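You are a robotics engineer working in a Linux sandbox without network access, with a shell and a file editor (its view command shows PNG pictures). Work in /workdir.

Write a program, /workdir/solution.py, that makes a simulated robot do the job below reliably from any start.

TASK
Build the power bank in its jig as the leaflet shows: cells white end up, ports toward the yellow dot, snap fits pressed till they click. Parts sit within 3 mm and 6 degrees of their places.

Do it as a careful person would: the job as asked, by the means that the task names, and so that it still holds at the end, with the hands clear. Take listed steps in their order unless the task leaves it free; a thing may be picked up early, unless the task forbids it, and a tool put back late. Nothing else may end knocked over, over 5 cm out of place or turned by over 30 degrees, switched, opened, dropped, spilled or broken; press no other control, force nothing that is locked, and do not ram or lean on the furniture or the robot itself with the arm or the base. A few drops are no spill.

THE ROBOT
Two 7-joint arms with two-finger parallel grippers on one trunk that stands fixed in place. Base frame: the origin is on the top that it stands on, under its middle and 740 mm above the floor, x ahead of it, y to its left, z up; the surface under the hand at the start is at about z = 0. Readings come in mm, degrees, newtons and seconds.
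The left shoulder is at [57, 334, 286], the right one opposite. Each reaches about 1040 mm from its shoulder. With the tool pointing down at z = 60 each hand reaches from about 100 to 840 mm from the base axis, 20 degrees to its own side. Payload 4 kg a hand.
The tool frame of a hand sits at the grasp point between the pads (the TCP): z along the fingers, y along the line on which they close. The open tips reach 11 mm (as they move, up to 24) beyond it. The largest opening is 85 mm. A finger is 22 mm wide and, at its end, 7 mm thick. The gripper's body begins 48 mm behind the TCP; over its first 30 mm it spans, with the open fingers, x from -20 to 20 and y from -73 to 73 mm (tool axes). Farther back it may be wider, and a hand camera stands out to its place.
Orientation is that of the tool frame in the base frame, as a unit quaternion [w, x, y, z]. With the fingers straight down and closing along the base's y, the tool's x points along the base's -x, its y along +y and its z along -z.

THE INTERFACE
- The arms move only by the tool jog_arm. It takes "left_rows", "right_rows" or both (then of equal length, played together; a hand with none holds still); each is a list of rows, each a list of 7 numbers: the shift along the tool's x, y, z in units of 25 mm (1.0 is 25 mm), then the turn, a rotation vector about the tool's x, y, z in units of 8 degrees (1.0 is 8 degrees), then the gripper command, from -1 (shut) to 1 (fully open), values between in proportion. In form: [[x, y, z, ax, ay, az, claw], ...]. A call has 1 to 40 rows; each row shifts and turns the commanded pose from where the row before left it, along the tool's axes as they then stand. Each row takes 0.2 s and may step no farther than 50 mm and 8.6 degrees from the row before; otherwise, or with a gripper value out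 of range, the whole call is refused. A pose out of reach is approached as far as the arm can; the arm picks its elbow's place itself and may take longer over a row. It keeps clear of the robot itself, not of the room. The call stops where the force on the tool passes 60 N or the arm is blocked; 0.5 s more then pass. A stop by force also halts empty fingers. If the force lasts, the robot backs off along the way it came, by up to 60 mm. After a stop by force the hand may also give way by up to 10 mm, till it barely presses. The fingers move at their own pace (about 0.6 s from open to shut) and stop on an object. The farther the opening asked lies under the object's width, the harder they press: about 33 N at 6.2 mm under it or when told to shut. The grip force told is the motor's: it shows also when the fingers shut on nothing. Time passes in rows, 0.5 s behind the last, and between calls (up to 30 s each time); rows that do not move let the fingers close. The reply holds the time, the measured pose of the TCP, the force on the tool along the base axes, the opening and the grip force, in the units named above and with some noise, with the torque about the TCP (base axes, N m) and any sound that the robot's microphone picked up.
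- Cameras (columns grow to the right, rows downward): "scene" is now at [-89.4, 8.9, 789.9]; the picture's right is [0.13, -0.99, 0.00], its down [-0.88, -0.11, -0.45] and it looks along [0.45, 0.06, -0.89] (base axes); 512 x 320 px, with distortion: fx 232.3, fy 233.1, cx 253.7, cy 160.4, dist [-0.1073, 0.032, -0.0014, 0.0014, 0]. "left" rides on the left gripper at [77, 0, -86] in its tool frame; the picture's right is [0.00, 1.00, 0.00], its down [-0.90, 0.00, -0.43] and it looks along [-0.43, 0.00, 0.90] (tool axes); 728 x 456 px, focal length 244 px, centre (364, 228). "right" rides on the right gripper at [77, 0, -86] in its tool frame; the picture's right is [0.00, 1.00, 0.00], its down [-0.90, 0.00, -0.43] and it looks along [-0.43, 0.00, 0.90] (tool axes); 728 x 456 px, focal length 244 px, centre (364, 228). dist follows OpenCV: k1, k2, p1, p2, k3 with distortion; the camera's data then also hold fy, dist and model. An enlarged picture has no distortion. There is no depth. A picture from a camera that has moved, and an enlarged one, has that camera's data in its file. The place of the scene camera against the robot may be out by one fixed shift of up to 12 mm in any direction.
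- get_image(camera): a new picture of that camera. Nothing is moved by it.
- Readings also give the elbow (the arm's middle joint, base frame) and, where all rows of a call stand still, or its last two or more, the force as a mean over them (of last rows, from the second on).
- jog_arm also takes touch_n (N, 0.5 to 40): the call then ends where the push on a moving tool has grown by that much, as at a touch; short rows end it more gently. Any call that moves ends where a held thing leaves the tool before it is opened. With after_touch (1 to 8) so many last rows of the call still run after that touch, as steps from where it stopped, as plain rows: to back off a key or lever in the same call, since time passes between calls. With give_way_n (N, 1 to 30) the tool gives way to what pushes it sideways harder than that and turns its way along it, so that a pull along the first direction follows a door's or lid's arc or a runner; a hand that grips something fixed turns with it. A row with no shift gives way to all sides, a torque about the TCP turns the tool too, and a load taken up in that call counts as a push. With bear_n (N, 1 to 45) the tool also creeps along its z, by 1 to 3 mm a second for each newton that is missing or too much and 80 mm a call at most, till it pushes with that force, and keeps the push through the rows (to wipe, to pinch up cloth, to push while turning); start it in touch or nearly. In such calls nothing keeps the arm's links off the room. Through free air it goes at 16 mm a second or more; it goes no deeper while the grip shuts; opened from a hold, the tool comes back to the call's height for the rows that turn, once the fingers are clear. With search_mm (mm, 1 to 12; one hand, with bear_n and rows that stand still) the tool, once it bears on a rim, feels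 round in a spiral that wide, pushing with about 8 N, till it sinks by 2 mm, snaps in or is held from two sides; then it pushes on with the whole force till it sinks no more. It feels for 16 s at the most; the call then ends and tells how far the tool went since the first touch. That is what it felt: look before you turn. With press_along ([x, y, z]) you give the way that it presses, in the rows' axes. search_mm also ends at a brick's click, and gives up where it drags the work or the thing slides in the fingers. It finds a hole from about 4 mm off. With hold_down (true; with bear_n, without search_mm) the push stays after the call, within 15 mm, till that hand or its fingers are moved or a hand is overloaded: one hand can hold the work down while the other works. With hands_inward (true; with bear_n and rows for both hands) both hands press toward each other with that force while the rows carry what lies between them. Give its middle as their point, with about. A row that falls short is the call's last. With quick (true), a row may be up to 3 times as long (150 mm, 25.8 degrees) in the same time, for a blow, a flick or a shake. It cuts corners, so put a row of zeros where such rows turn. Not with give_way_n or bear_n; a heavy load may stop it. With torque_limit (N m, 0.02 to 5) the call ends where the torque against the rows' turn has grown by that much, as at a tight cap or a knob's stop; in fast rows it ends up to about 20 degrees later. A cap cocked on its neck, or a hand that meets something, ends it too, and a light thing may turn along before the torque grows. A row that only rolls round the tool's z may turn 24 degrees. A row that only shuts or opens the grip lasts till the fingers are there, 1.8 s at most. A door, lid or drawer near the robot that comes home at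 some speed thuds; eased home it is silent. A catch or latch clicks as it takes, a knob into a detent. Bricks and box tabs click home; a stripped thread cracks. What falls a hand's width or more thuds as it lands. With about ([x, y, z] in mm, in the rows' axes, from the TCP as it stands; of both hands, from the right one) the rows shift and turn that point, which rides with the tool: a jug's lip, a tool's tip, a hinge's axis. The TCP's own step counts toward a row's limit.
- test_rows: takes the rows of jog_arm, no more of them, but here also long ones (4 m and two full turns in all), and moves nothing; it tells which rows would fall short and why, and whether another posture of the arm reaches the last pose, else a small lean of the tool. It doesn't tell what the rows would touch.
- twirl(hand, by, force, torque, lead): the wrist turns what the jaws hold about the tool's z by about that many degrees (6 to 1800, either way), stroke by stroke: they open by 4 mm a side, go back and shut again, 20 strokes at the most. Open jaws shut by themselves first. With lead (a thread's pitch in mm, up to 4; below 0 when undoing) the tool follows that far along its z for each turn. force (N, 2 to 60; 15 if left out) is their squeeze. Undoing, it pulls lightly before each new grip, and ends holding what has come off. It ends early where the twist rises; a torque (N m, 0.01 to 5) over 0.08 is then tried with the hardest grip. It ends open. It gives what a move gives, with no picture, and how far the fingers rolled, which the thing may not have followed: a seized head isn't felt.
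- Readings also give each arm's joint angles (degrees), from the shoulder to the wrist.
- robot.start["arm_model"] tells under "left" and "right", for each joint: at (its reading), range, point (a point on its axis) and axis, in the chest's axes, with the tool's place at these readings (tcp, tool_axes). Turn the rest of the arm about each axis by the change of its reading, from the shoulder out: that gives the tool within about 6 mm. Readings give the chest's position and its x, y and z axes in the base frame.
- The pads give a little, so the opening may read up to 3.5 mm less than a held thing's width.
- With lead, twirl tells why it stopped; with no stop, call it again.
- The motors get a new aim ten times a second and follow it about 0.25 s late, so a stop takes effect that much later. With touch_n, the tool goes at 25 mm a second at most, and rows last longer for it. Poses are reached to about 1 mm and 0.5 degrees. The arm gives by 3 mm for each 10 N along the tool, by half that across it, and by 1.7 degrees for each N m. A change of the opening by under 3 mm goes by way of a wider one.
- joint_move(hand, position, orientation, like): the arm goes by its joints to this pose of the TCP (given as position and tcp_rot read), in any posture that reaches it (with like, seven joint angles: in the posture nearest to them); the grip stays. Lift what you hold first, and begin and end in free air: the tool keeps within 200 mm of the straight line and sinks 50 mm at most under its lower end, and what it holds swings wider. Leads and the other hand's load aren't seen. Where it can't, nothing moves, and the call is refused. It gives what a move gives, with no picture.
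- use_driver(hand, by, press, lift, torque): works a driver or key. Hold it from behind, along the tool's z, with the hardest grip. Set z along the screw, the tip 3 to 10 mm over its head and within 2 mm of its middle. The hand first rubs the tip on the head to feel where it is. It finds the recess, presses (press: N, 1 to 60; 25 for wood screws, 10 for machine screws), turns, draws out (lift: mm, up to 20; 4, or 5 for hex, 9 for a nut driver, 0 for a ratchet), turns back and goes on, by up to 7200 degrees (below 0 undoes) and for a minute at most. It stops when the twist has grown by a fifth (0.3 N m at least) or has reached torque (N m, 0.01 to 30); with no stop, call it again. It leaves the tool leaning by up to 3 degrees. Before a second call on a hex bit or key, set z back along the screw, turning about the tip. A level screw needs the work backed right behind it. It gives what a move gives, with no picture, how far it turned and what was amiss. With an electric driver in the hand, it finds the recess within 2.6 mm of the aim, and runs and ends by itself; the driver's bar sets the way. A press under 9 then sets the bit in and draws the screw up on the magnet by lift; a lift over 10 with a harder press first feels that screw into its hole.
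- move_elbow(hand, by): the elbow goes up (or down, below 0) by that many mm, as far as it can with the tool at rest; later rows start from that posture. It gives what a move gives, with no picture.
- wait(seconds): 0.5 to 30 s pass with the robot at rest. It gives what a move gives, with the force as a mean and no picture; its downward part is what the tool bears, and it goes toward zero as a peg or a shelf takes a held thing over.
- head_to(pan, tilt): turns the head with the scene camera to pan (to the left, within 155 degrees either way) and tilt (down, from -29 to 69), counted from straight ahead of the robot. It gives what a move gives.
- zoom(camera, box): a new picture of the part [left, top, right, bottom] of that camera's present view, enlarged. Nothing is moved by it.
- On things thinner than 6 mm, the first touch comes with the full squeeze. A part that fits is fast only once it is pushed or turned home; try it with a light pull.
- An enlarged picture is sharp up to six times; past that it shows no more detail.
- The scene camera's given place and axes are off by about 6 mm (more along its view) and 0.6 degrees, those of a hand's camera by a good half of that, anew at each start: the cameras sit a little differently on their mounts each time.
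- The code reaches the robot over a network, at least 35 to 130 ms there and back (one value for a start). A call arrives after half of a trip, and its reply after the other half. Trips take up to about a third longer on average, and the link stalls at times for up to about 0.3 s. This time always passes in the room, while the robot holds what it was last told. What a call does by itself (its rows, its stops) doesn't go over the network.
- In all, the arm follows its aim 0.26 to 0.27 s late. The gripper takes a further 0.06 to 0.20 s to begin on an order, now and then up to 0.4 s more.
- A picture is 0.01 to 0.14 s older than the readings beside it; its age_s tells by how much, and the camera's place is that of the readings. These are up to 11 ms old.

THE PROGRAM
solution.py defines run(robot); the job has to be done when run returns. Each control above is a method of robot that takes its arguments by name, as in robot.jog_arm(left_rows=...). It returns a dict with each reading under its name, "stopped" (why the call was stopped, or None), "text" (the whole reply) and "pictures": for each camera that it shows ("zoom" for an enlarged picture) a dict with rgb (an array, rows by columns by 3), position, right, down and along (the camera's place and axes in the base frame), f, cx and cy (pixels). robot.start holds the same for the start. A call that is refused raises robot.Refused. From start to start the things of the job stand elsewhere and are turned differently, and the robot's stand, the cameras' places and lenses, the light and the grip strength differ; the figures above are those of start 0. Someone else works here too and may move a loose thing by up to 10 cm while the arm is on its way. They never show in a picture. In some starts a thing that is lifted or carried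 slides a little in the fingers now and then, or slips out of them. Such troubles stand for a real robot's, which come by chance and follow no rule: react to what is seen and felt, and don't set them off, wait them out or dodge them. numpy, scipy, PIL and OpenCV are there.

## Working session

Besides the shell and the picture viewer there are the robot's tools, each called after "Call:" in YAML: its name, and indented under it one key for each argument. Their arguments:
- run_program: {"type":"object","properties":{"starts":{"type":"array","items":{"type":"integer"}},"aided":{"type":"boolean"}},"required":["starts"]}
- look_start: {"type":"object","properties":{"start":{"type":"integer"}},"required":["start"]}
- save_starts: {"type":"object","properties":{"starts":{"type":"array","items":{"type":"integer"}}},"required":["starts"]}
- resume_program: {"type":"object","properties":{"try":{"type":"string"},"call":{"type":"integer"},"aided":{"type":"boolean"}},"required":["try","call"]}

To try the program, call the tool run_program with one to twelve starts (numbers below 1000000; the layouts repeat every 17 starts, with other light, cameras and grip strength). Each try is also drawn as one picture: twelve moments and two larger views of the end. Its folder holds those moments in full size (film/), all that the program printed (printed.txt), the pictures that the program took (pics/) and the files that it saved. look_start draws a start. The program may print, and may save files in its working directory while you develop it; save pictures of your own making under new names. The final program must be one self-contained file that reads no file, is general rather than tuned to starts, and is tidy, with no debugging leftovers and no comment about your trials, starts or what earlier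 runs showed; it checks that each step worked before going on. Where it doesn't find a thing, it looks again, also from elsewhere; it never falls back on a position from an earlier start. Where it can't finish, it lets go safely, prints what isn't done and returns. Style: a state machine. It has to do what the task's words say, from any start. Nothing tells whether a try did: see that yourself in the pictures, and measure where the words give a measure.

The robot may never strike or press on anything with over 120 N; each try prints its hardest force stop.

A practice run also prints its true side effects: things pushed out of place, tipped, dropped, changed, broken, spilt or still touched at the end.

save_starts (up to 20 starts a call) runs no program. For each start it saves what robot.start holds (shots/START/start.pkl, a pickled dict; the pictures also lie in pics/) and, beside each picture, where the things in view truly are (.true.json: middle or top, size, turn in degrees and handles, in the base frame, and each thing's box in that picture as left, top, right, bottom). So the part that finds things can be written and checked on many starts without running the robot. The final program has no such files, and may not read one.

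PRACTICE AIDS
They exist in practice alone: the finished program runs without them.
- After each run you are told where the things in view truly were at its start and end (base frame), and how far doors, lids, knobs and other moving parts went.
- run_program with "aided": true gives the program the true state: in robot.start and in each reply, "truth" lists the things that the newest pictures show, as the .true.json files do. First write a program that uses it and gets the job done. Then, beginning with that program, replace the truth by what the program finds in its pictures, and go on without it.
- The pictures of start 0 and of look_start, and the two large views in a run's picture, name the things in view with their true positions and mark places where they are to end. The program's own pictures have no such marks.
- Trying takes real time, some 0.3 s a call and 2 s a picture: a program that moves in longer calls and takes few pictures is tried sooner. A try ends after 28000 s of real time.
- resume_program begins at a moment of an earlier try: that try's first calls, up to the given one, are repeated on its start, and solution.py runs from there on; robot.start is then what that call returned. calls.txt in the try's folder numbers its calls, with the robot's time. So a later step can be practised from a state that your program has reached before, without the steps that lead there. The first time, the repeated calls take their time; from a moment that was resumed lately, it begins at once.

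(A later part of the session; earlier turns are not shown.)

```bash
cd /workdir; cat src/h_plan.py; cat src/g_arm.py
```

```text
# ------------------------------------------------------------------ planning grasps and ways

TRAVEL_HEIGHT = 104.0      # an empty hand travels above the tallest loose part
LONGEST_SLIDE = 22.0       # room is left for a load to slide so far in the fingers
LOAD_LIFT = shift(z=TRAVEL_HEIGHT + LONGEST_SLIDE + 8)
STANDOFF = 120.0           # how far a hand stays back before and after a hand-over
TURNING_LEAN = 50.0        # the lean at which a fallen part is taken, to be stood up by a quarter turn


@dataclass(eq=False)
class Grasp:
    thing: Thing
    tool: np.ndarray           # where the tool is when the fingers shut
    width: float
    stance: np.ndarray         # how the thing is to lie if it is put down again
    cost: float
    plain: bool = False        # whether it holds the thing as it must be held to be built in
    rough: bool = False        # whether the thing may turn or shift as the fingers shut
    hanging: np.ndarray = None     # the pose in the tool's frame into which it swings as it is lifted, if it does
    arm: Arm = None
    opening: float = 0.0
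    detours: int = 0           # how often the thing must be put down before it can be built in

    @property
    def held(self):
        return inv(self.tool) @ self.thing.pose

    @property
    def hover(self):
        """The pose from which the thing is examined and the fingers go in."""
        tips = apply(self.tool, [0, 0, finger_reach(self.width)])
        return self.tool @ shift(z=-40 - max(self.thing.top - tips[2], 5))


def leaning_tool(base, lean, width):
    """The tool leaning over base's x axis, the lowest corner of its tips (upright: their middle) at the origin."""
    return base @ turn("y", 180 + lean) @ shift(11 * np.sign(lean), 0, -finger_reach(width))


def quarter_turns(T):
    """By how many quarter turns a pose is off upright."""
    return round(np.degrees(np.arccos(np.clip(T[2, 2], -1, 1))) / 90)


def lie_of(thing):
    """A frame in a thing's middle with x along the thing and y level."""
    along = thing.kind.lengthwise(thing.pose)
    return flat(*thing.middle, heading(along)) @ turn("y", -np.degrees(np.arcsin(along[2])))


def grasp_frames(thing, jig):
    """Yields frames for the finger tips, with y the line of closing, and whether that line is askew to the thing."""
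    kind = thing.kind
    base = thing.pose @ shift(kind.grip[0], 0, kind.grip[1])
    if not thing.upright:
        heights = apply(inv(lie_of(thing)), thing.corners)[:, 2]
        base = lie_of(thing) @ shift(z=max(heights.min() + (1.2 if thing.level > 1 else 0.7), heights.max() - 34))
    boxy = bool(kind.symmetry or quarter_turns(thing.pose) == 1)
    yaws = [0, 180] if kind.long else list(np.arange(0, 360, 30 if boxy else 22.5))
    if not kind.long and thing.distance_to(jig) < 50:      # beside the stack there may be room only along it
        yaws += [heading((inv(base) @ jig.pose)[:3, 0]) + yaw for yaw in (90, 270)]
    for yaw in yaws:
        yield base @ turn("z", yaw), boxy and 0.5 < yaw % 90 < 89.5


def turning_grasp(thing, frame, width):
    """The grasp by which a thing can be put down with the frame's x axis pointing up."""
    corners = apply(inv(frame), thing.corners)
    touched = corners[abs(corners[:, 1]) > width / 2 - 0.3]
    sin, cos = np.sin(np.radians(TURNING_LEAN)), np.cos(np.radians(TURNING_LEAN))
    shallow, deep = ((touched[:, 0] + (touched[:, 2] * cos - depth) / sin).max() for depth in (4.5, 24))
    clear_of_mat = corners[:, 0].min() + 22 * cos + 0.7
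    tool = leaning_tool(frame @ shift(max(min(shallow, clear_of_mat), deep)), TURNING_LEAN, width)
    return Grasp(thing, tool, width, pose(axes=(turn("y", -90) @ inv(frame) @ thing.pose)[:3, :3]), 0.0)


def wall_grasps(thing, wall=1.8, depth=21):
    """The grasps of a tube by its upper wall, one finger in its mouth.  Lifted so, it comes into line with the tool."""
    kind = thing.kind
    for end, side, offset, slant, spin in product((0, 180), (0, 180), (0, -30, 30), (0, 20, 35, 45, 60), (0, 180)):
        grip = shift(offset, kind.size[1] / 2, kind.size[2] - depth)
        base = thing.pose @ shift(*kind.middle) @ turn("y", end) @ turn("z", side) @ shift(*-kind.middle) @ grip
        width = depth * np.sin(np.radians(slant)) + wall * np.cos(np.radians(slant))
        tool = leaning_tool(base @ turn("x", -slant) @ flat(0, -width / 2, 0, spin), 0, width)
        if tool[2, 2] < -0.6 and base[2, 1] > -0.1:
            yield Grasp(thing, tool, width, UPRIGHT, abs(offset) + slant, rough=True,
                        hanging=inv(leaning_tool(grip @ flat(0, -wall / 2, 0, spin), 0, wall)))


def possible_grasps(thing, jig):
    """All ways to hold a thing, whichever arm does it and whatever stands around it."""
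    kind = thing.kind
    if kind is SLEEVE:
        yield from wall_grasps(thing)
    stance = pose(axes=(inv(lie_of(thing)) @ thing.pose)[:3, :3]) if quarter_turns(thing.pose) else UPRIGHT
    rolled = kind.long and stance is not UPRIGHT      # it is held by one end, to leave the other to the other hand
    offsets = ((-30, 30, -48, 48) if rolled else (0, -11, 11) if kind is BOARD
               else (0, -30, 30, -48, 48) if kind.long else (0, -7, 7))
    for frame, askew in grasp_frames(thing, jig):
        width = kind.grip[2] if kind.long and thing.upright else np.ptp(apply(inv(frame), thing.corners)[:, 1])
        if width > 40 or askew and not kind.small:
            continue
        plain = thing.upright and not askew and abs(width - kind.grip[2]) < 1
        low = frame @ shift(z=1.5 - kind.grip[1]) if thing.upright and kind.small else frame
        flank = thing.top - frame[2, 3] - 4.5 * (kind in (BOTTOM_CAP, RED_HOLDER))      # their pegs give no hold
        for offset, higher in product(offsets, (0, min(flank - 4.5, 14)) if flank > 6.5 else (0,)):
            effort = 30 * abs(offset) / max(offsets) + 110 * higher / flank + 60 * askew
            yield Grasp(thing, leaning_tool(frame @ shift(offset, 0, higher), 0, width), width, stance, effort,
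                        plain, askew or rolled)
            if low is not frame and not higher:      # a deeper hold, for a part that is only moved aside
                yield Grasp(thing, leaning_tool(low @ shift(offset), 0, width), width, stance, effort, False, askew)
            for lean in (15, -15, 30, -30, 45):
                corner = offset + 4 * np.sign(lean)
                depth = thing.top - low[2, 3] - higher - corner * np.tan(np.radians(lean))
                if corner * lean > 0 and (kind.long or depth > 3.4) or kind.long and not rolled:
                    yield Grasp(thing, leaning_tool(low @ shift(corner, 0, higher), lean, width), width, stance,
                                effort + 20 + abs(lean), plain, askew or rolled)
        if not thing.upright and not kind.long and not askew:
            grasp = turning_grasp(thing, frame, width)
            if quarter_turns(grasp.stance) < quarter_turns(thing.pose):
                yield grasp


def room_for(tool, boxes, obstacles):
    """How far boxes that ride with the tool stay from the obstacles."""
    return distance_to_boxes(apply(inv(tool), obstacles), boxes)


def off_the_mat(tool, opening):
    """Whether the hand behind the fingers stays well over the mat."""
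    return apply(tool, box_corners(hand_boxes(opening)[10:]))[:, 2].min() > 10


def nearby(points, place, reach):
    return points[np.linalg.norm(points[:, :2] - place[:2], axis=1) < reach]


class Planner:
    def __init__(self, bench, arms):
        self.bench, self.arms = bench, arms
        self.stations = {arm: self._station(arm) for arm in arms}

    def other(self, arm):
        return self.arms[arm is self.arms[0]]

    def _station(self, arm):
        """Where an arm waits while the other works: as far out to its side as the walls let it."""
        for angle in np.radians(np.arange(50, -30, -5)):
            place = arm.shoulder[:2] + 400 * np.array([np.cos(angle), arm.sign * np.sin(angle)])
            if self.bench.has_floor(place) and not len(nearby(self.bench.walls, place, 130)):
                break
        return tool_down(*place, 340, 90 * arm.sign)

    def effort(self, arm, tool):
        """How awkward it is to take or leave a load at a pose, above all close to where the other hand waits."""
        if not arm.reaches(tool, LOAD_LIFT @ tool):
            return np.inf
        hand = apply(tool, [(0, 0, z) for z in (0, -150, -300)])
        return arm.strain(tool) + 300 * bool(len(nearby(hand, self.stations[self.other(arm)][:3, 3], 230)))

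    def hidden_share(self, thing, tool):
        """The share of a thing that the camera does not see from a pose of the tool."""
        return thing.hidden_share(apply(tool, CAMERA_MOUNT[:3, 3]), self.bench.others(thing))

    def seat_for(self, arm, kind, held, width):
        """The pose in its place that this arm best gives a held part, or None."""
        built = np.concatenate([thing.surface for thing in [self.bench.jig] + self.bench.built])
        found = []
        for seat in self.bench.seats(kind, held):
            tool = seat @ inv(held)
            if (arm.reaches(tool, shift(z=kind.entry + 20) @ tool)
                    and room_for(shift(z=2.5) @ tool, hand_boxes(width), built) > 1.5):
                found.append((arm.strain(tool), seat))
        return min(found, key=itemgetter(0), default=(0, None))[1]

    # Grasps

    def grasps(self, things, favour=lambda grasp: 0.0, others=None):
        """Yields the grasps of these things that are in reach and clear of the others, the best first."""
        queue, order = [], count()
        for thing in things:
            for grasp, arm in product(possible_grasps(thing, self.bench.jig), self.arms):
                effort = self.effort(arm, grasp.tool)
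                if effort < np.inf:
                    grasp = replace(grasp, arm=arm, detours=0 if grasp.plain else 1 + quarter_turns(grasp.stance))
                    grasp.cost += effort + 60 * (1 - thing.score) + 200 * grasp.detours - favour(grasp)
                    heappush(queue, (grasp.cost, next(order), grasp))
        obstacles = {thing: nearby(self.bench.obstacles(thing, others), thing.middle, 420) for thing in things}
        while queue:
            _, _, grasp = heappop(queue)
            if grasp.opening:
                yield grasp
            elif self._check(grasp, obstacles[grasp.thing]):
                heappush(queue, (grasp.cost, next(order), grasp))

    def _check(self, grasp, obstacles):
        """Whether a grasp is clear.  Sets its opening, and adds to its cost if it is tight, blind or a detour.

        A thing that seems to leave no room for the fingers is still worth a closer look.
        """
        thing, arm, rooms = grasp.thing, grasp.arm, []
        for opening in (grasp.width + 12, grasp.width + 6):
            boxes = np.r_[hand_boxes(opening), [(-11, 11, -opening / 2, opening / 2, -48, finger_reach(opening))]]
            room = room_for(grasp.tool, boxes, obstacles)
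            rooms.append((min(room, 7) - 2.5 * (opening < grasp.width + 10), room, opening))
        merit, room, grasp.opening = max(rooms)
        hand = hand_boxes(grasp.opening)
        if (room < 1 and thing.examined or room_for(grasp.hover, hand, obstacles) < 6
                or room_for(blend(grasp.tool, grasp.hover, 0.4), hand[10:], obstacles) < 2
                or not off_the_mat(grasp.tool, grasp.opening)
                or grasp.hanging is None and room_for(grasp.tool, hand, thing.surface) < 2):
            return False
        grasp.cost += 12 * (7 - merit) + 1000 * (room < 1) + 150 * self.hidden_share(thing, grasp.hover)
        if grasp.plain:
            seat = self.seat_for(arm, thing.kind, grasp.held, grasp.width)
            grasp.detours = int(seat is None)
            grasp.cost += 200 if seat is None else 0.5 * arm.strain(seat @ inv(grasp.held))
        return True

    def lookout(self, grasp):
        """A clear pose beside a grasp's hover from which to see its thing first, or None."""
        hand, obstacles = hand_boxes(grasp.opening), self.bench.obstacles()
        tools = [grasp.hover @ shift(x, y, z) for z in (-50, -10) for x, y in ((0, 45), (0, -45), (35, 0), (-35, 0))]
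        tools.append(grasp.hover @ shift(z=-50))
        tools.sort(key=lambda tool: round(3 * self.hidden_share(grasp.thing, tool)))
        return next((tool for tool in tools if grasp.arm.reaches(tool, grasp.hover, grasp.tool)
                     and all(room_for(blend(tool, grasp.hover, t), hand, obstacles) > 6 for t in (0, 0.5))), None)

    def hemmed_in(self):
        """The parts near the jig that could not be taken straight to their places once the stack is tall."""
        bench = self.bench
        for thing in bench.likely_parts():
            if thing.kind in LATE_PARTS and thing.distance_to(bench.finished) < 80:
                now, later = (next(self.grasps([thing], others=bench.others() + extra), None)
                              for extra in ([], [bench.finished]))
                if now and now.cost < 1000 and (later is None or later.cost > max(now.cost + 5, 200)):
                    yield thing

    def crowding(self, thing):
        """The loose parts that stand in the way of what would else be the best grasp of a thing."""
        fixed = [other for other in self.bench.others() if other in self.bench.built or other.kind not in LEAFLET_STEPS]
        grasp = next(self.grasps([thing], others=fixed), None)
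        return self.bench.loose_parts(grasp.tool, hand_boxes(grasp.opening), thing) if grasp else []

    # Putting down and handing over

    def resting_places(self, grasp, held):
        """Yields poses on the free mat for a held thing, first the handiest from which it takes fewer detours."""
        arm, kind = grasp.arm, grasp.thing.kind
        obstacles, rest = self.bench.obstacles(), resting(kind, grasp.stance)
        radius = np.linalg.norm(apply(rest, kind.corners)[:, :2], axis=1).max()
        spots = np.array([spot for spot in np.mgrid[190:640:25, -700:700:25].reshape(2, -1).T if self.bench.holds(spot)])
        free = np.minimum(cKDTree(obstacles[obstacles[:, 2] < 130, :2]).query(spots)[0],
                          cKDTree(self.bench.finished.surface[:, :2]).query(spots)[0] - 65) - radius
        options = []
        for spot, room in zip(spots[free > 18], free[free > 18]):
            away = np.linalg.norm(spot - grasp.thing.middle[:2])
            for yaw in range(0, 360, 30) if away > 40 else ():
                T = flat(*spot, 0, yaw) @ rest
                tool = T @ inv(held)
                effort = self.effort(arm, tool)
                if effort < np.inf:
                    options.append((effort + arm.strain(tool_down(*spot, 0, 90 * arm.sign))
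                                    + 0.1 * away - 0.6 * min(room, 50), T, tool))
        clear = (T for _, T, tool in sorted(options, key=itemgetter(0))
                 if room_for(tool, hand_boxes(grasp.width + 12), obstacles) > 12)
< truncated lines 267-309 >
..., 270):
            start, end = (shift(z=max(level - T[2, 3], 0)) @ T for T in (arm.aim, goal))
            ends = [arm.joints if level < arm.aim[2, 3] else arm.posture(start), arm.posture(end)]
            ways = []
            for pull in (0, 70, 150, -70) if ends[0] is not None and ends[1] is not None else ():
                poses = self._lifted([start, *arm.course(*ends, pull)[1:-1], end], points, skyline,
                                     load is not None and level < 0)
                height = max(T[2, 3] for T in poses)
                if height < max(start[2, 3], end[2, 3], 300) + 50:
                    rooms = np.array([room_for(T, boxes, tall) for T in poses])
                    ways.append((height + 0.4 * abs(pull) + 20 * (rooms < 16).sum(), rooms.min(), poses))
            for _, room, poses in sorted(ways, key=itemgetter(0)):
                first = arm.joints if poses[0][2, 3] < arm.aim[2, 3] + 20 else arm.posture(poses[0])
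                if room >= most_room and arm.reaches(*poses[1:], goal) and arm.legs(poses, first):
                    best, most_room = Way(poses, goal, then), room + 1
                    if room > min(16, at_ends - 1):
                        return best
        return best

    def _lifted(self, poses, points, skyline, low):
        """The poses, each as high as it must be for points on the tool to pass."""
        world = np.array([apply(T, points) for T in poses])
        floor = [[self.bench.headroom(T[:3, 3]) if low else TRAVEL_HEIGHT] for T in poses]
        lifts = (np.maximum(skyline(world), floor) - world[..., 2]).max(1)
        places = np.array([T[:3, 3] for T in poses])
        ramps = [end[2] - 1.5 * np.linalg.norm(places[:, :2] - end[:2], axis=1) for end in places[[0, -1]]]
        heights = np.maximum(places[:, 2] + lifts, np.maximum(*ramps) if low else places[:, 2])
        heights = ndimage.maximum_filter1d(heights, 5 if low else 3, mode="nearest")
        return [shift(z=z - T[2, 3]) @ T for T, z in zip(poses, heights)]
# ------------------------------------------------------------------ the arms

class Trouble(Exception):
    """A step did not go as planned."""


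@dataclass
class Way:
    """Straight up to the first of the poses, along them by the joints, and straight down to the goal."""
    poses: list
    goal: np.ndarray
    then: tuple                # poses that must be in reach from the goal


def corner_angle(a, b, opposite):
    """The angle between the sides a and b of a triangle."""
    return np.degrees(np.arccos(np.clip((a * a + b * b - opposite * opposite) / (2 * a * b), -1, 1)))


class Arm:
    """One arm.  aim is the pose it has been told to hold, now the pose it reads.

    Its elbow is kept straight over the line from shoulder to wrist, and so clear of the walls.
    Its wrist is kept bent, always the same way, so that a small move of the tool is a small one of the joints.
    """
    INNER_REACH, OUTER_REACH = 262.0, 722.0
    UPPER_ARM, FOREARM, WRIST_LENGTH, JOINT_OFFSET = 421.0, 314.0, 309.0, 11.8
    WRIST_RANGES = (-150, 14, -167), (150, 112, 167)

    def __init__(self, robot, side, readings, sounds):
        self.robot, self.side, self.readings, self.sounds = robot, side, readings, sounds
        self.sign = 1 if side == "left" else -1
        self.senses = np.array([-self.sign, 1, self.sign, 1, self.sign, 1, self.sign])
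        self.shoulder = np.array(readings["chest position"]) + (60, 330 * self.sign, 0)
        self.aim = self.now
        self.opening = min(85.0, self.width)
        self.mount_error = np.zeros(6)
        self.mat_hue = None

    def reading(self, name):
        return np.array(self.readings[f"{self.side}_{name}"], float)

    @property
    def now(self):
        w, x, y, z = self.reading("tcp_rot")
        return pose(self.reading("position"), Rotation.from_quat([x, y, z, w]).as_matrix())

    @property
    def width(self):
        return float(self.reading("gripper_width"))

    @property
    def joints(self):
        return self.reading("joint angles")

    def call(self, control, **arguments):
        try:
            reply = getattr(self.robot, control)(**arguments)
        except self.robot.Refused as refusal:
            raise Trouble(f"{control} was refused: {refusal}") from None
        if "left_position" in reply:
            self.readings.update(reply)
        self.sounds += re.findall("snap|pop", str(reply.get("heard")))
        return reply

    # Where the arm can go

    def tool_at(self, posture):
        """The pose of the tool at these joint angles."""
        a, b, c, d, e, f, g = posture * self.senses
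        aside = self.sign * self.JOINT_OFFSET
        return (pose(self.shoulder) @ turn("z", a) @ turn("y", b) @ shift(0, aside, self.UPPER_ARM)
                @ turn("z", c) @ turn("y", d) @ shift(0, -aside, self.FOREARM)
                @ turn("z", e) @ turn("y", f) @ shift(z=self.WRIST_LENGTH) @ turn("z", g + 180))

    def wrist(self, T):
        """Where the wrist is from the shoulder."""
        return T[:3, 3] - self.WRIST_LENGTH * T[:3, 2] - self.shoulder

    def folding(self, wrist):
        """How far the upper arm leans and the elbow bends to put the wrist at a place."""
        reach = np.linalg.norm(wrist)
        lean = np.degrees(np.arccos(wrist[2] / reach)) - corner_angle(self.UPPER_ARM, reach, self.FOREARM)
        return np.array([lean, 180 - corner_angle(self.UPPER_ARM, self.FOREARM, reach)])

    def posture(self, T):
        """The joint angles at a pose; None if it is out of reach."""
        wrist = self.wrist(T)
        if not self.INNER_REACH <= np.linalg.norm(wrist) <= self.OUTER_REACH:
            return None
        swing, (lean, bend) = heading(wrist), self.folding(wrist)
        if lean < -20 or lean + bend > 184:      # the elbow would stand out behind the shoulder or past the wrist
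            return None
        hand = turn("y", -lean - bend) @ turn("z", -swing) @ T
        roll, pitch = heading(hand[:3, 2]), np.degrees(np.arccos(np.clip(hand[2, 2], -1, 1)))
        spin = heading((turn("y", -pitch) @ turn("z", -roll) @ hand)[:3, 0])
        angles = wrap(self.senses * (swing, lean, 0, bend, roll, pitch, spin + 180))
        return angles if np.array_equal(np.clip(angles[4:], *self.WRIST_RANGES), angles[4:]) else None

    def reaches(self, *poses):
        """Whether the arm can go through these poses without unwinding a joint."""
        last = self.posture(poses[0])
        for T in poses[1:]:
            angles = None if last is None else self.posture(T)
            last = None if angles is None or max(abs(angles - last)) > 70 else angles
        return last is not None

    def strain(self, T):
        """How awkward a pose is."""
        angles = self.posture(T)
        if angles is None:
            return np.inf
        wrist = self.wrist(T)
        x, y, _ = wrist + self.shoulder
        across = max(-self.sign * T[1, 3] - 60, 0)
        near_trunk = max(np.interp(self.sign * y, (-330, -80, 120, 330), (320, 170, 170, -40)) - x, 0)
        return (0.1 * (abs(np.linalg.norm(wrist) - 490) + abs(angles[4]) + abs(angles[6] - 20))
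                + 0.25 * across + 2 * near_trunk)

    def course(self, first, last, pull):
        """The poses on a move by the joints from one posture to another, drawn in toward the shoulder midway."""
        count = int(max(gap(self.tool_at(first), self.tool_at(last))[0] / 25, max(abs(last - first)) / 7)) + 3
        poses = []
        for angles, share in zip(np.linspace(first, last, count), abs(np.sin(np.linspace(0, np.pi, count))) ** 0.7):
            wrist = self.wrist(self.tool_at(angles))
            radius = np.linalg.norm(wrist[:2])
            kept = max(1 - pull * share / radius, min((self.INNER_REACH + 25) / radius, 1))
            lean, bend = self.folding(wrist * (kept, kept, 1)) - self.folding(wrist)
            poses.append(self.tool_at(angles + (0, lean, 0, bend, 0, -(lean + bend) * np.cos(np.radians(angles[4])), 0)))
        return poses

    def legs(self, poses, first):
        """The few of these poses between which moves by the joints keep to them all, from a posture on; or None."""
        last = self.posture(poses[-1])
        if first is None or last is None:
            return None
        wanted = poses if len(poses) > 2 else [poses[0], blend(*poses, 0.5), poses[1]]
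        between = np.linspace(first, last, len(wanted))
        strays = []
        for T, actual in zip(wanted[1:-1], map(self.tool_at, between[1:-1])):
            x, y, z = actual[:3, 3] - T[:3, 3]
            strays.append(max(np.hypot(x, y), -1.5 * z, z / 4, 2 * gap(T, actual)[1]))
        if max(strays) < (6 if len(poses) > 2 else 12):
            return poses[-1:]
        if len(poses) == 2:
            return None
        k = 1 + np.argmax(strays)
        before, after = self.legs(poses[:k + 1], first), self.legs(poses[k:], self.posture(poses[k]))
        return before and after and before + after

    def rows(self, poses, stride=45.0, swing=8.3):
        rows, last = [], self.aim
        for goal in poses:
            distance, angle = gap(last, goal)
            count = int(max(distance / stride, angle / swing)) + 1
            for T in [blend(last, goal, (k + 1) / count) for k in range(count)]:
                step = inv(last) @ T
                rows.append([*(step[:3, 3] / 25).tolist(), *(rotvec(step) / 8).tolist(), self.claw])
                last = T
        return rows

    def can_follow(self, poses):
        """Asks the robot whether it reaches all of these poses in turn."""
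        rows = self.rows(poses, stride=400, swing=60)
        return "every row is in reach" in self.call("test_rows", **{f"{self.side}_rows": rows})["text"]

    # Moving

    @property
    def claw(self):
        return float(np.clip(self.opening / 42.5 - 1, -1, 1))

    def jog(self, rows, **options):
        return self.call("jog_arm", **{f"{self.side}_rows": rows}, **options)

    def follow(self, poses, stride=45.0):
        """Goes through poses in free air."""
        rows = self.rows(poses, stride)
        for k in range(0, len(rows), 40):
            stopped = self.jog(rows[k:k + 40])["stopped"]
            if stopped:
                self.lose_aim()
                raise Trouble(stopped)
        self.aim = poses[-1]
        distance, angle = gap(self.aim, self.now)
        if distance > 10 or angle > 3.5:
            self.lose_aim()
            raise Trouble(f"the {self.side} arm fell short by {distance:.0f} mm and {angle:.0f} degrees")

    def lose_aim(self):
        self.aim = self.now

    def settle(self, T, tolerance=0.9):
        """Goes straight to a pose close by.  If the tool ends off it, it is told the pose outright."""
        if max(gap(self.aim, T)) > 0.05:
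            self.follow([T], 25)
        distance, angle = gap(T, self.now)
        if distance > tolerance or angle > 0.6 * tolerance:
            self.aim_at(T)

    def aim_at(self, T, posture=None):
        """Goes by the joints to a pose told outright, where rows tell only steps from the pose told before."""
        x, y, z, w = Rotation.from_matrix(T[:3, :3]).as_quat()
        like = self.joints if posture is None else posture
        stopped = self.call("joint_move", hand=self.side, position=T[:3, 3].tolist(), orientation=[w, x, y, z],
                            like=like.tolist())["stopped"]
        if stopped:
            self.lose_aim()
            raise Trouble(stopped)
        self.aim = T

    def go(self, way):
        if gap(self.aim, way.poses[0])[0] > 1 or abs(self.width - self.opening) > 2:
            self.follow(way.poses[:1])
        for T in self.legs(way.poses, self.joints) or way.poses[not self.reaches(way.poses[0]):]:
            self.aim_at(T, self.posture(T))
        if way.then and not self.can_follow([way.goal, *way.then]):
            raise Trouble(f"the {self.side} arm cannot go on from here")
        self.settle(way.goal, 2.5)
        self.raise_elbow()

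    def fly(self, goal):
        """A move high over everything, for as long as the bench is not known."""
        if self.reaches(goal):
            self.raise_elbow()
            self.aim_at(goal, self.posture(goal))

    def raise_elbow(self):
        """Brings the elbow back over the line from shoulder to wrist if it has swung out."""
        out = self.wrist(self.now)
        if abs(np.cross(out, self.reading("elbow") - self.shoulder)[2]) > 90 * np.linalg.norm(out[:2]):
            self.call("move_elbow", hand=self.side, by=300)

    def rise(self, height, stride=12.0):
        self.follow([shift(z=height) @ self.aim], stride)

    def lift(self, height):
        """Rises unless something holds the hand back.  Tells whether it came free."""
        return not self.feel(shift(z=height) @ self.aim, 8, 5)

    def feel(self, goal, force, stride=4.0):
        """Goes straight toward goal till the push has grown by force.  Tells whether it has."""
        start = self.aim
        stopped = self.jog(self.rows([goal], max(stride, gap(start, goal)[0] / 38)), touch_n=force)["stopped"]
        if not stopped:
            self.aim = goal
        elif "as much as was asked" in stopped:
            way = goal[:3, 3] - start[:3, 3]
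            self.aim = blend(start, goal, (self.now[:3, 3] - start[:3, 3]) @ way / (way @ way))
        else:
            self.lose_aim()
            raise Trouble(stopped)
        return bool(stopped)

    def bear(self, force, seconds=1.4, lift=0.0):
        """Pushes along the tool, giving way sideways, and eases off.  Tells the height reached."""
        self.jog([[0] * 6 + [self.claw]] * min(int(seconds / 0.2), 40), bear_n=force, give_way_n=1)
        reached = self.now
        self.aim_at(shift(z=lift) @ reached)
        return reached[2, 3]

    def set_fingers(self, opening):
        self.opening = opening
        self.jog([[0] * 6 + [self.claw]] * 2)

    def rest(self, seconds=0.5):
        self.call("wait", seconds=seconds)

    # Looking

    def look(self, points=None, margin=10.0, box=None):
        """An enlarged picture that holds these points with a margin, or else that box."""
        self.rest()
        if box is None:
            local = apply(inv(self.now @ CAMERA_MOUNT @ twist(self.mount_error)), points)
            depth = np.maximum(local[:, 2:], 30)
            pixels = local[:, :2] / depth * CAMERA_F + np.divide(CAMERA_SIZE, 2)
            pad = margin / depth * CAMERA_F
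            low, high = (pixels - pad).min(0), (pixels + pad).max(0)
            half = np.clip(max((high - low) / CAMERA_SIZE), 1 / 6, 1) * np.divide(CAMERA_SIZE, 2)
            middle = np.clip((low + high) / 2, half, CAMERA_SIZE - half)
            box = [*(middle - half), *(middle + half)]
        picture = self.call("zoom", camera=self.side, box=[float(v) for v in box])["pictures"]["zoom"]
        return self.view_of(picture)

    def view_of(self, picture):
        return View(picture, self.reading("position"), self.width, self.mount_error, self.mat_hue)
```

```bash
cd /workdir; cat dev/lg.sh; cat dev/topple.py; dev/lg.sh 038_start143 "DEV DROP" 70 170 | head -220
```

```text
#!/bin/bash
# lg.sh run from_pattern lines
awk -v p="$2" 'f||$0~p{f=1;print}' runs/$1/log.txt | grep -v "^     view\|update 0\.[0-9]s *$" | head -${3:-80} | sed 's/stopped in row \([0-9]*\) ([a-z]* hand): the force on the tool changed.*/TOUCH \1/; s/jog_a/j/; s/  */ /g; s/ real=.*//; s/ yaw 0.0 tilt 0.0//g; s/tilt 0.0 lvl 0.0 //g; s/touch_n/t/; s/, .give_way_n.: 1//' | cut -c1-${4:-160}


H = {'n': 3}
_init = Builder.__init__
def _init2(self, robot):
    _init(self, robot); self.steps = [BOTTOM_CAP, SLEEVE]; H['rng'] = np.random.default_rng(int(abs(robot.start['left_position'][0]) * 10)); CUR['cap'] = 800
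Builder.__init__ = _init2
Planner.hemmed_in = lambda self: []
_carry = Builder.carry
def _carry2(self):
    arm, g, rng = self.arm, self.grasp, H['rng']
    if self.kind is not SLEEVE or g.thing.kind is not SLEEVE or g.detours or not H['n']: return _carry(self)
    H['n'] -= 1; self.seat = None; self.check_hold(); self.budget = 100; self.visited = []
    places = list(islice(self.planner.resting_places(replace(g, detours=3), self.held), 12))
    for n in range(80):
        place = places[rng.integers(len(places))] @ turn('z', rng.uniform(-90, 90)) @ shift(z=9) @ turn('x', rng.choice([-24, 24]))
        tool = place @ inv(self.held); way = arm.reaches(tool, shift(z=70) @ tool) and self.route(arm, tool)
        if way: break
    else: L('DEV no drop pose'); return State.CARRY
    L('DEV DROP', place[:3, 3], place[:3, 2]); arm.go(way); arm.set_fingers(60); arm.follow([arm.aim @ shift(z=-70)], 20); arm.set_fingers(0)
    raise Trouble('DEV drop')
Builder.carry = _carry2
DEV DROP [ 515. -475. 9.] [-0.08 0.4 0.91]
 #95 179.2 r j n=3 [ 459.9 -174.4 208.9] w 27.6 F [-0.5 0. -1.7] 
 #96 181.9 r joint n=0 [ 496.9 -333.2 212.9] w 27.6 F [ 0.7 1. -1.1] ('Q', [11, 22, 2, 100, 16, 59, 24])
 #97 184.3 r joint n=0 [ 508.2 -443.5 207. ] w 27.6 F [-0.5 -1. -1.4] ('Q', [2, 23, 1, 102, 29, 54, -7])
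 #98 186.1 r j n=6 [ 507.2 -443.6 80.9] w 27.6 F [ 0. 0. -1.] 
 #99 187.9 r j n=2 [ 507.7 -443.5 81.2] w 60.2 F [ 0.5 0.6 -0.7] 
 #100 189.4 r j n=4 [ 501.4 -415.5 145.7] w 60.2 F [ 1.1 -0.2 0. ] 
 #101 191.0 r j n=2 [ 501.4 -415.7 145.2] w 0.0 F [0.5 0. 0.6] 
 PRINT CARRY: DEV drop
 #102 192.5 r j n=2 [ 501.4 -415.7 145.2] w 36.5 F [-0.3 -0.3 0.1] 
 #103 193.9 r j n=4 [ 502.7 -415.5 185.7] w 36.5 F [-0.2 -0.8 0.6] 
SEARCH sleeve@1 t=194
 #104 194.9 r j n=1 [ 502.5 -415.7 186.4] w 36.5 F [0.2 0.2 0.1] 
 #105 200.5 r joint n=0 [ 470.6 -489.3 200.4] w 36.5 F [-0.3 0. -0.6] ('Q', [-23, 24, -2, 97, 1, 60, 80])
 update 2.3s 
 + sleeve [ 505.2 -420.5 13.9] yaw 12.0 tilt 90.0 lvl 0.0 s 0.91 TRUE [505.0, -420.0, 14.0] yaw -168.0 tilt 90 
CHOOSE sleeve@1 t=202
 #108 205.3 r j n=1 [ 470.6 -489.2 200.4] w 27.9 F [-0.2 -0.3 -0.1] 
 #109 206.5 r joint n=0 [ 468.9 -469.7 200.3] w 27.9 F [0.2 0.3 0.1] ('Q', [-16, 25, -1, 96, 5, 63, 84])
 #110 209.7 r joint n=0 [ 474.3 -275.4 138.4] w 27.9 F [-0.3 0.2 0.3] ('Q', [35, 40, -1, 104, 45, 67, 126])
 #112 211.2 r j n=3 [ 474.8 -276.4 75.2] w 27.9 F [-0.4 -0.1 0.6] 
 grasp right sleeve [ 505.2 -420.5 13.9] yaw 12.0 tilt 90.0 lvl 0.0 s 0.91 tool [ 495.24 -373.59 39.25] yaw 12 lean -0 open 28 w 16.1 detours 1 cost 247
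EXAMINE sleeve@1 t=211
 #115 213.8 r j n=3 [ 488.2 -342.2 71.4] w 27.9 F [0.4 0.7 0.4] 
 measure case 11 sleeve [ 505.2 -420.5 13.9] yaw 12.0 tilt 90.0 lvl 0.0 s 0.91 -> sleeve [ 505.1 -420.8 13.2] yaw 11.6 tilt 89.7 lvl 0.0 s 0.72 12.5s TRUE [505.0, -420.0,
 measure case 12 top cap [ 466.1 -340.7 5. ] yaw 27.0 s 0.99 -> top cap [ 466.2 -340.2 5. ] yaw 27.2 s 0.94 1.5s TRUE [466.0, -340.0, 5.0] yaw -153.0 tilt 0
CHOOSE sleeve@1 t=215
 grasp right sleeve [ 505.1 -420.8 13.2] yaw 11.6 tilt 89.7 lvl 0.0 s 0.80 tool [ 495.45 -373.73 38.43] yaw 12 lean -0 open 28 w 16.1 detours 1 cost 221
TAKE sleeve@1 t=215
 #118 229.1 r j n=1 [ 488.2 -342.1 71. ] w 27.9 F [ 0.1 -0.2 0.3] 
 #119 230.1 r j n=2 [ 493.2 -365. 47.3] w 27.9 F [ 0. -0.2 -0.1] 
 #120 231.7 r j n=5 {'t': 5} [ 494.8 -373.6 38.6] w 27.9 F [-0.4 -0.7 0.1] 
 #121 233.3 r j n=2 [ 496.1 -374.7 43. ] w 11.9 F [-0.1 0.7 9.6] 
 #122 234.5 r j n=3 {'t': 8} [ 496.2 -376.3 55.6] w 8.9 F [ 0.7 -2.6 5.6] 
CARRY sleeve@1 t=234
DETOUR sleeve@1 t=234
 #123 236.6 r j n=4 [ 495.3 -374.7 220.6] w 2.1 F [ 0.2 -0.6 -1.1] 
 #124 238.9 r joint n=0 [ 484.3 -402.5 237.4] w 2.1 F [ 0.1 -0.2 -1.2] ('Q', [16, 27, 1, 98, 37, 73, 112])
 #125 241.7 r joint n=0 [ 485.1 -415.1 239.4] w 2.1 F [ 0.2 -0.1 -1.5] ('Q', [5, 27, 0, 90, 24, 75, 73])
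 #126 244.0 r joint n=0 [ 505.4 -422.6 234.2] w 2.1 F [ 0. -0.4 -1.5] ('Q', [-4, 27, 0, 86, 12, 73, 42])
 #127 246.3 r joint n=0 [ 539.8 -437. 224.9] w 2.1 F [-0.8 0.1 -0.8] ('Q', [-12, 29, 1, 84, 0, 68, 13])
 #129 248.1 r j n=5 [ 540.5 -436.8 121.1] w 2.1 F [ 0.6 0.7 -0.1] 
 #130 252.1 r j n=22 {'t': 2} [ 539.8 -437.2 101.3] w 2.1 F [-1.1 -0.4 -0.4] TOUCH 17
 #131 253.2 r j n=2 [ 539.8 -437.1 101.3] w 10.0 F [ 0. 0.5 -0.1] 
 #132 254.8 r j n=5 [ 540. -437. 142.3] w 10.0 F [ 0.6 0. -0.7] 
CHOOSE sleeve@1 t=255
 #133 256.3 r j n=1 [ 539.8 -437.7 155.7] w 40.1 F [-0.6 0.1 0.7] 
 #134 257.6 r joint n=0 [ 541. -483.6 206.3] w 40.1 F [ 0.3 0.2 -0.6] ('Q', [-17, 31, 1, 83, 0, 66, 18])
 #135 258.5 r joint n=0 [ 540. -494.8 205.4] w 40.1 F [0.2 0.1 0.1] ('Q', [-18, 32, 1, 83, 0, 66, 20])
 grasp right sleeve [ 540. -450. 46.] lvl 0.0 s 0.80 tool [ 540. -450. 79.79] yaw -180 lean -0 open 40 w 28.0 detours 0 cost -6
EXAMINE sleeve@1 t=258
 update 2.1s 
 + dust stopper [ 369. -248.9 7. ] yaw 108.0 s 0.75 
 - dust stopper [416.9 -30.1 7. ] yaw 100.0 s 0.67
 #139 263.1 r j n=3 [ 540.7 -450.3 156. ] w 40.1 F [0.1 0.3 0. ] 
 measure case 14 sleeve [ 540. -450. 46.] lvl 0.0 s 0.80 -> sleeve [ 540.1 -449.9 45.7] yaw 0.1 s 0.92 18.3s TRUE [540.0, -450.0, 46.0] yaw 0.0 tilt 0
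CHOOSE sleeve@1 t=264
 grasp right sleeve [ 540.1 -449.9 45.7] yaw 0.1 s 0.92 tool [ 540.05 -449.87 79.51] yaw -180 lean 0 open 40 w 28.0 detours 0 cost -54
TAKE sleeve@1 t=264
 #142 277.8 r j n=1 [ 540.7 -449.4 155.7] w 40.1 F [-0.1 -0.4 0.4] 
 #143 278.9 r j n=2 [ 540.6 -449.4 122.6] w 40.1 F [-0.2 -0.4 1. ] 
 #144 282.5 r j n=15 {'t': 5} [ 540.1 -449.8 78.8] w 40.1 F [-0.3 -0.1 0. ] 
 #145 283.9 r j n=2 [ 540. -449.9 78.9] w 27.6 F [-0.3 -0.6 -0.3] 
 #146 285.2 r j n=3 {'t': 8} [ 540.3 -450. 93.8] w 27.6 F [-0.3 0. -0.4] 
DEV DROP [ 540. -500. 9.] [0.18 0.36 0.91]
 #147 287.7 r j n=3 [ 540.1 -449.9 208.2] w 27.6 F [-0.4 -0.9 -2.2] 
 #148 289.8 r joint n=0 [ 541. -459.1 211. ] w 27.6 F [ 0.2 0. -0.6] ('Q', [-7, 34, 1, 78, 11, 74, -9])
 #149 291.6 r joint n=0 [ 554.4 -471.2 207.9] w 27.6 F [-0.2 0.1 -0.6] ('Q', [-3, 39, 0, 74, 22, 78, -30])
 #150 293.5 r j n=6 [ 554.2 -470.9 81.4] w 27.6 F [ 0.2 -0.5 -1.1] 
 #151 294.7 r j n=2 [ 554.3 -471. 81.2] w 60.0 F [-0.3 0.7 -0.3] 
```

```bash
cd /workdir; for r in 141 142 143 147; do echo == $r; grep -n "PRINT\|grasp .*sleeve\|DEV DROP" runs/038_start$r/log.txt | sed 's/  */ /g; s/lvl 0.0 //' | cut -c1-175 | grep -v "s 0.9\|s 1.0" | head -40; done
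```

```text
== 141
135: grasp right sleeve [ 430.5 -163. 46. ] yaw 17.9 tilt 0.0 s 0.84 tool [ 430.52 -162.98 79.79] yaw -162 lean -0 open 40 w 28.0 detours 0 cost -44
142:DEV DROP [ 540. -300. 9.] [-0.09 -0.4 0.91]
151: PRINT CARRY: DEV drop
172: grasp right sleeve [ 529.7 -355.4 12. ] yaw 166.7 tilt 91.4 s 0.80 tool [ 540.39 -310.55 41.03] yaw -13 lean 0 open 31 w 19.1 detours 1 cost 227
195: grasp right sleeve [ 540. -300. 46.] yaw 30.0 tilt 0.0 s 0.80 tool [ 540. -300. 79.79] yaw -150 lean -0 open 40 w 28.0 detours 0 cost -11
203: grasp right sleeve [ 541.2 -298.7 48.9] yaw 29.5 tilt 0.5 lvl 2.4 s 0.84 tool [ 541.46 -298.74 82.69] yaw -150 lean -0 open 40 w 28.0 detours 0 cost -53
210:DEV DROP [ 540. -350. 9.] [-0.19 0.36 0.91]
218: PRINT CARRY: DEV drop
261: grasp right sleeve [ 540. -350. 46.] yaw 180.0 tilt 0.0 s 0.80 tool [ 540. -350. 79.79] yaw -180 lean -0 open 40 w 28.0 detours 0 cost -10
276:DEV DROP [ 540. -300. 9.] [-0.01 -0.41 0.91]
284: PRINT CARRY: DEV drop
329: grasp right sleeve [ 540. -300. 46.] yaw 30.0 tilt 0.0 s 0.80 tool [ 540. -300. 79.79] yaw -150 lean -0 open 40 w 28.0 detours 0 cost -11
376: PRINT The power bank is built.
== 142
120: grasp right sleeve [ 486.2 -329.6 46. ] yaw 84.0 tilt 0.0 s 0.72 tool [ 486.21 -329.62 79.79] yaw -96 lean -0 open 40 w 28.0 detours 0 cost 33
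128: grasp right sleeve [ 486.8 -327.5 46. ] yaw 83.0 tilt 0.0 s 0.83 tool [ 486.83 -327.47 79.79] yaw -97 lean -0 open 40 w 28.0 detours 0 cost -39
136:DEV DROP [ 540. -425. 9.] [0.06 0.4 0.91]
145: PRINT CARRY: DEV drop
165: grasp right sleeve [ 547.9 -368.7 12.8] yaw 171.8 tilt 89.9 s 0.86 tool [ 541.68 -413.61 42.99] yaw -188 lean -0 open 31 w 19.1 detours 1 cost 212
186: grasp right sleeve [ 565. -425. 46.] yaw 0.0 tilt 0.0 s 0.80 tool [ 565. -425. 79.79] yaw -180 lean -0 open 40 w 28.0 detours 0 cost -4
202:DEV DROP [ 540. -475. 9.] [-0.12 0.39 0.91]
210: PRINT CARRY: DEV drop
231: grasp right sleeve [ 525.7 -419.7 11.2] yaw 17.9 tilt 88.6 s 0.80 tool [ 510.81 -373.52 35.41] yaw 18 lean 0 open 28 w 16.1 detours 1 cost 215
254: grasp right sleeve [ 565. -400. 46.] yaw 30.0 tilt 0.0 s 0.80 tool [ 565. -400. 79.79] yaw -150 lean -0 open 40 w 28.0 detours 0 cost -4
262: grasp right sleeve [ 567.9 -397.3 45.6] yaw 29.9 tilt 0.4 s 0.80 tool [ 567.78 -397.07 79.42] yaw -150 lean -0 open 40 w 28.0 detours 0 cost -44
269:DEV DROP [ 565. -475. 9.] [-0.17 0.37 0.91]
277: PRINT CARRY: DEV drop
299: grasp right sleeve [ 541.9 -417.6 12.8] yaw 24.7 tilt 89.5 s 0.80 tool [ 521.71 -373.85 37.74] yaw 25 lean -0 open 28 w 16.1 detours 1 cost 218
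321: grasp right sleeve [ 540. -475. 46.] yaw 0.0 tilt 0.0 s 0.80 tool [ 540. -475. 79.79] yaw -180 lean -0 open 40 w 28.0 detours 0 cost -6
369: PRINT The power bank is built.
== 143
124: grasp right sleeve [ 459.4 -173.5 46. ] yaw 83.7 tilt 0.0 s 0.80 tool [ 459.45 -173.47 79.79] yaw -96 lean -0 open 40 w 28.0 detours 0 cost -39
131:DEV DROP [ 515. -475. 9.] [-0.08 0.4 0.91]
139: PRINT CARRY: DEV drop
162: grasp right sleeve [ 505.1 -420.8 13.2] yaw 11.6 tilt 89.7 s 0.80 tool [ 495.45 -373.73 38.43] yaw 12 lean -0 open 28 w 16.1 detours 1 cost 221
184: grasp right sleeve [ 540. -450. 46.] yaw 0.0 tilt 0.0 s 0.80 tool [ 540. -450. 79.79] yaw -180 lean -0 open 40 w 28.0 detours 0 cost -6
201:DEV DROP [ 540. -500. 9.] [0.18 0.36 0.91]
209: PRINT CARRY: DEV drop
237: PRINT TAKE: stopped in row 3 (right hand): the held thing left the tool; the commanded pose is now the measured one
252: grasp right sleeve [ 574.4 -434.7 13.9] yaw 151.5 tilt 90.0 s 0.82 tool [ 552.74 -474.57 43.97] yaw -209 lean -0 open 31 w 19.1 detours 1 cost 253
280: grasp right sleeve [ 515. -475. 46.] yaw 0.0 tilt 0.0 s 0.80 tool [ 515. -475. 79.79] yaw -180 lean -0 open 40 w 28.0 detours 0 cost -8
286: PRINT The sleeve is not where it was seen.
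309:DEV DROP [ 565. -450. 9.] [-0.15 -0.38 0.91]
317: PRINT CARRY: DEV drop
346: PRINT TAKE: stopped in row 3 (right hand): the held thing left the tool; the commanded pose is now the measured one
379: PRINT DETOUR: stopped in row 4 (right hand): the held thing left the tool; the commanded pose is now the measured one
597: PRINT dev time cap
== 147
125: grasp right sleeve [ 477.7 -423. 46. ] yaw 87.1 tilt 0.0 s 0.82 tool [ 477.69 -422.98 79.79] yaw -93 lean -0 open 40 w 28.0 detours 0 cost -34
132:DEV DROP [ 515. -500. 9.] [-0.37 -0.16 0.91]
142: PRINT CARRY: DEV drop
165: grasp right sleeve [ 466.2 -523. 12.7] yaw 113.5 tilt 89.6 s 0.85 tool [ 424.36 -541.22 42.53] yaw -247 lean -0 open 31 w 19.1 detours 1 cost 229
172: PRINT The fingers did not shut on the sleeve.
216: grasp right sleeve [ 515. -550. 46.] yaw 0.0 tilt 0.0 s 0.80 tool [ 515. -550. 79.79] yaw -180 lean -0 open 40 w 28.0 detours 0 cost -2
224: grasp right sleeve [ 515. -549.6 45.5] yaw -0.4 tilt 0.2 s 0.89 tool [ 515.03 -549.68 79.29] yaw -180 lean -0 open 40 w 28.0 detours 0 cost -47
232:DEV DROP [ 515. -500. 9.] [0.21 0.35 0.91]
240: PRINT CARRY: DEV drop
284: grasp right sleeve [ 515. -500. 46.] yaw 0.0 tilt 0.0 s 0.80 tool [ 515. -500. 79.79] yaw -180 lean -0 open 40 w 28.0 detours 0 cost -5
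293: grasp right sleeve [ 510. -502.1 46.5] yaw -179.5 tilt 5.6 s 0.80 tool [ 512.92 -500.46 80.08] yaw -179 lean -5 open 40 w 28.0 detours 0 cost -42
301:DEV DROP [ 565. -500. 9.] [-0.27 0.3 0.91]
310: PRINT CARRY: DEV drop
334: grasp right sleeve [ 514.3 -451.3 12.9] yaw 48.3 tilt 90.1 s 0.88 tool [ 500.34 -398.73 43.15] yaw -132 lean 0 open 31 w 19.1 detours 1 cost 268
353: PRINT DETOUR: the sleeve left the fingers
373: grasp right sleeve [ 511.1 -525. 45.1] yaw -0.0 tilt 5.0 s 0.80 tool [ 513.99 -525.53 78.74] yaw -180 lean -5 open 40 w 28.0 detours 0 cost -41
406: PRINT The power bank is built.
```

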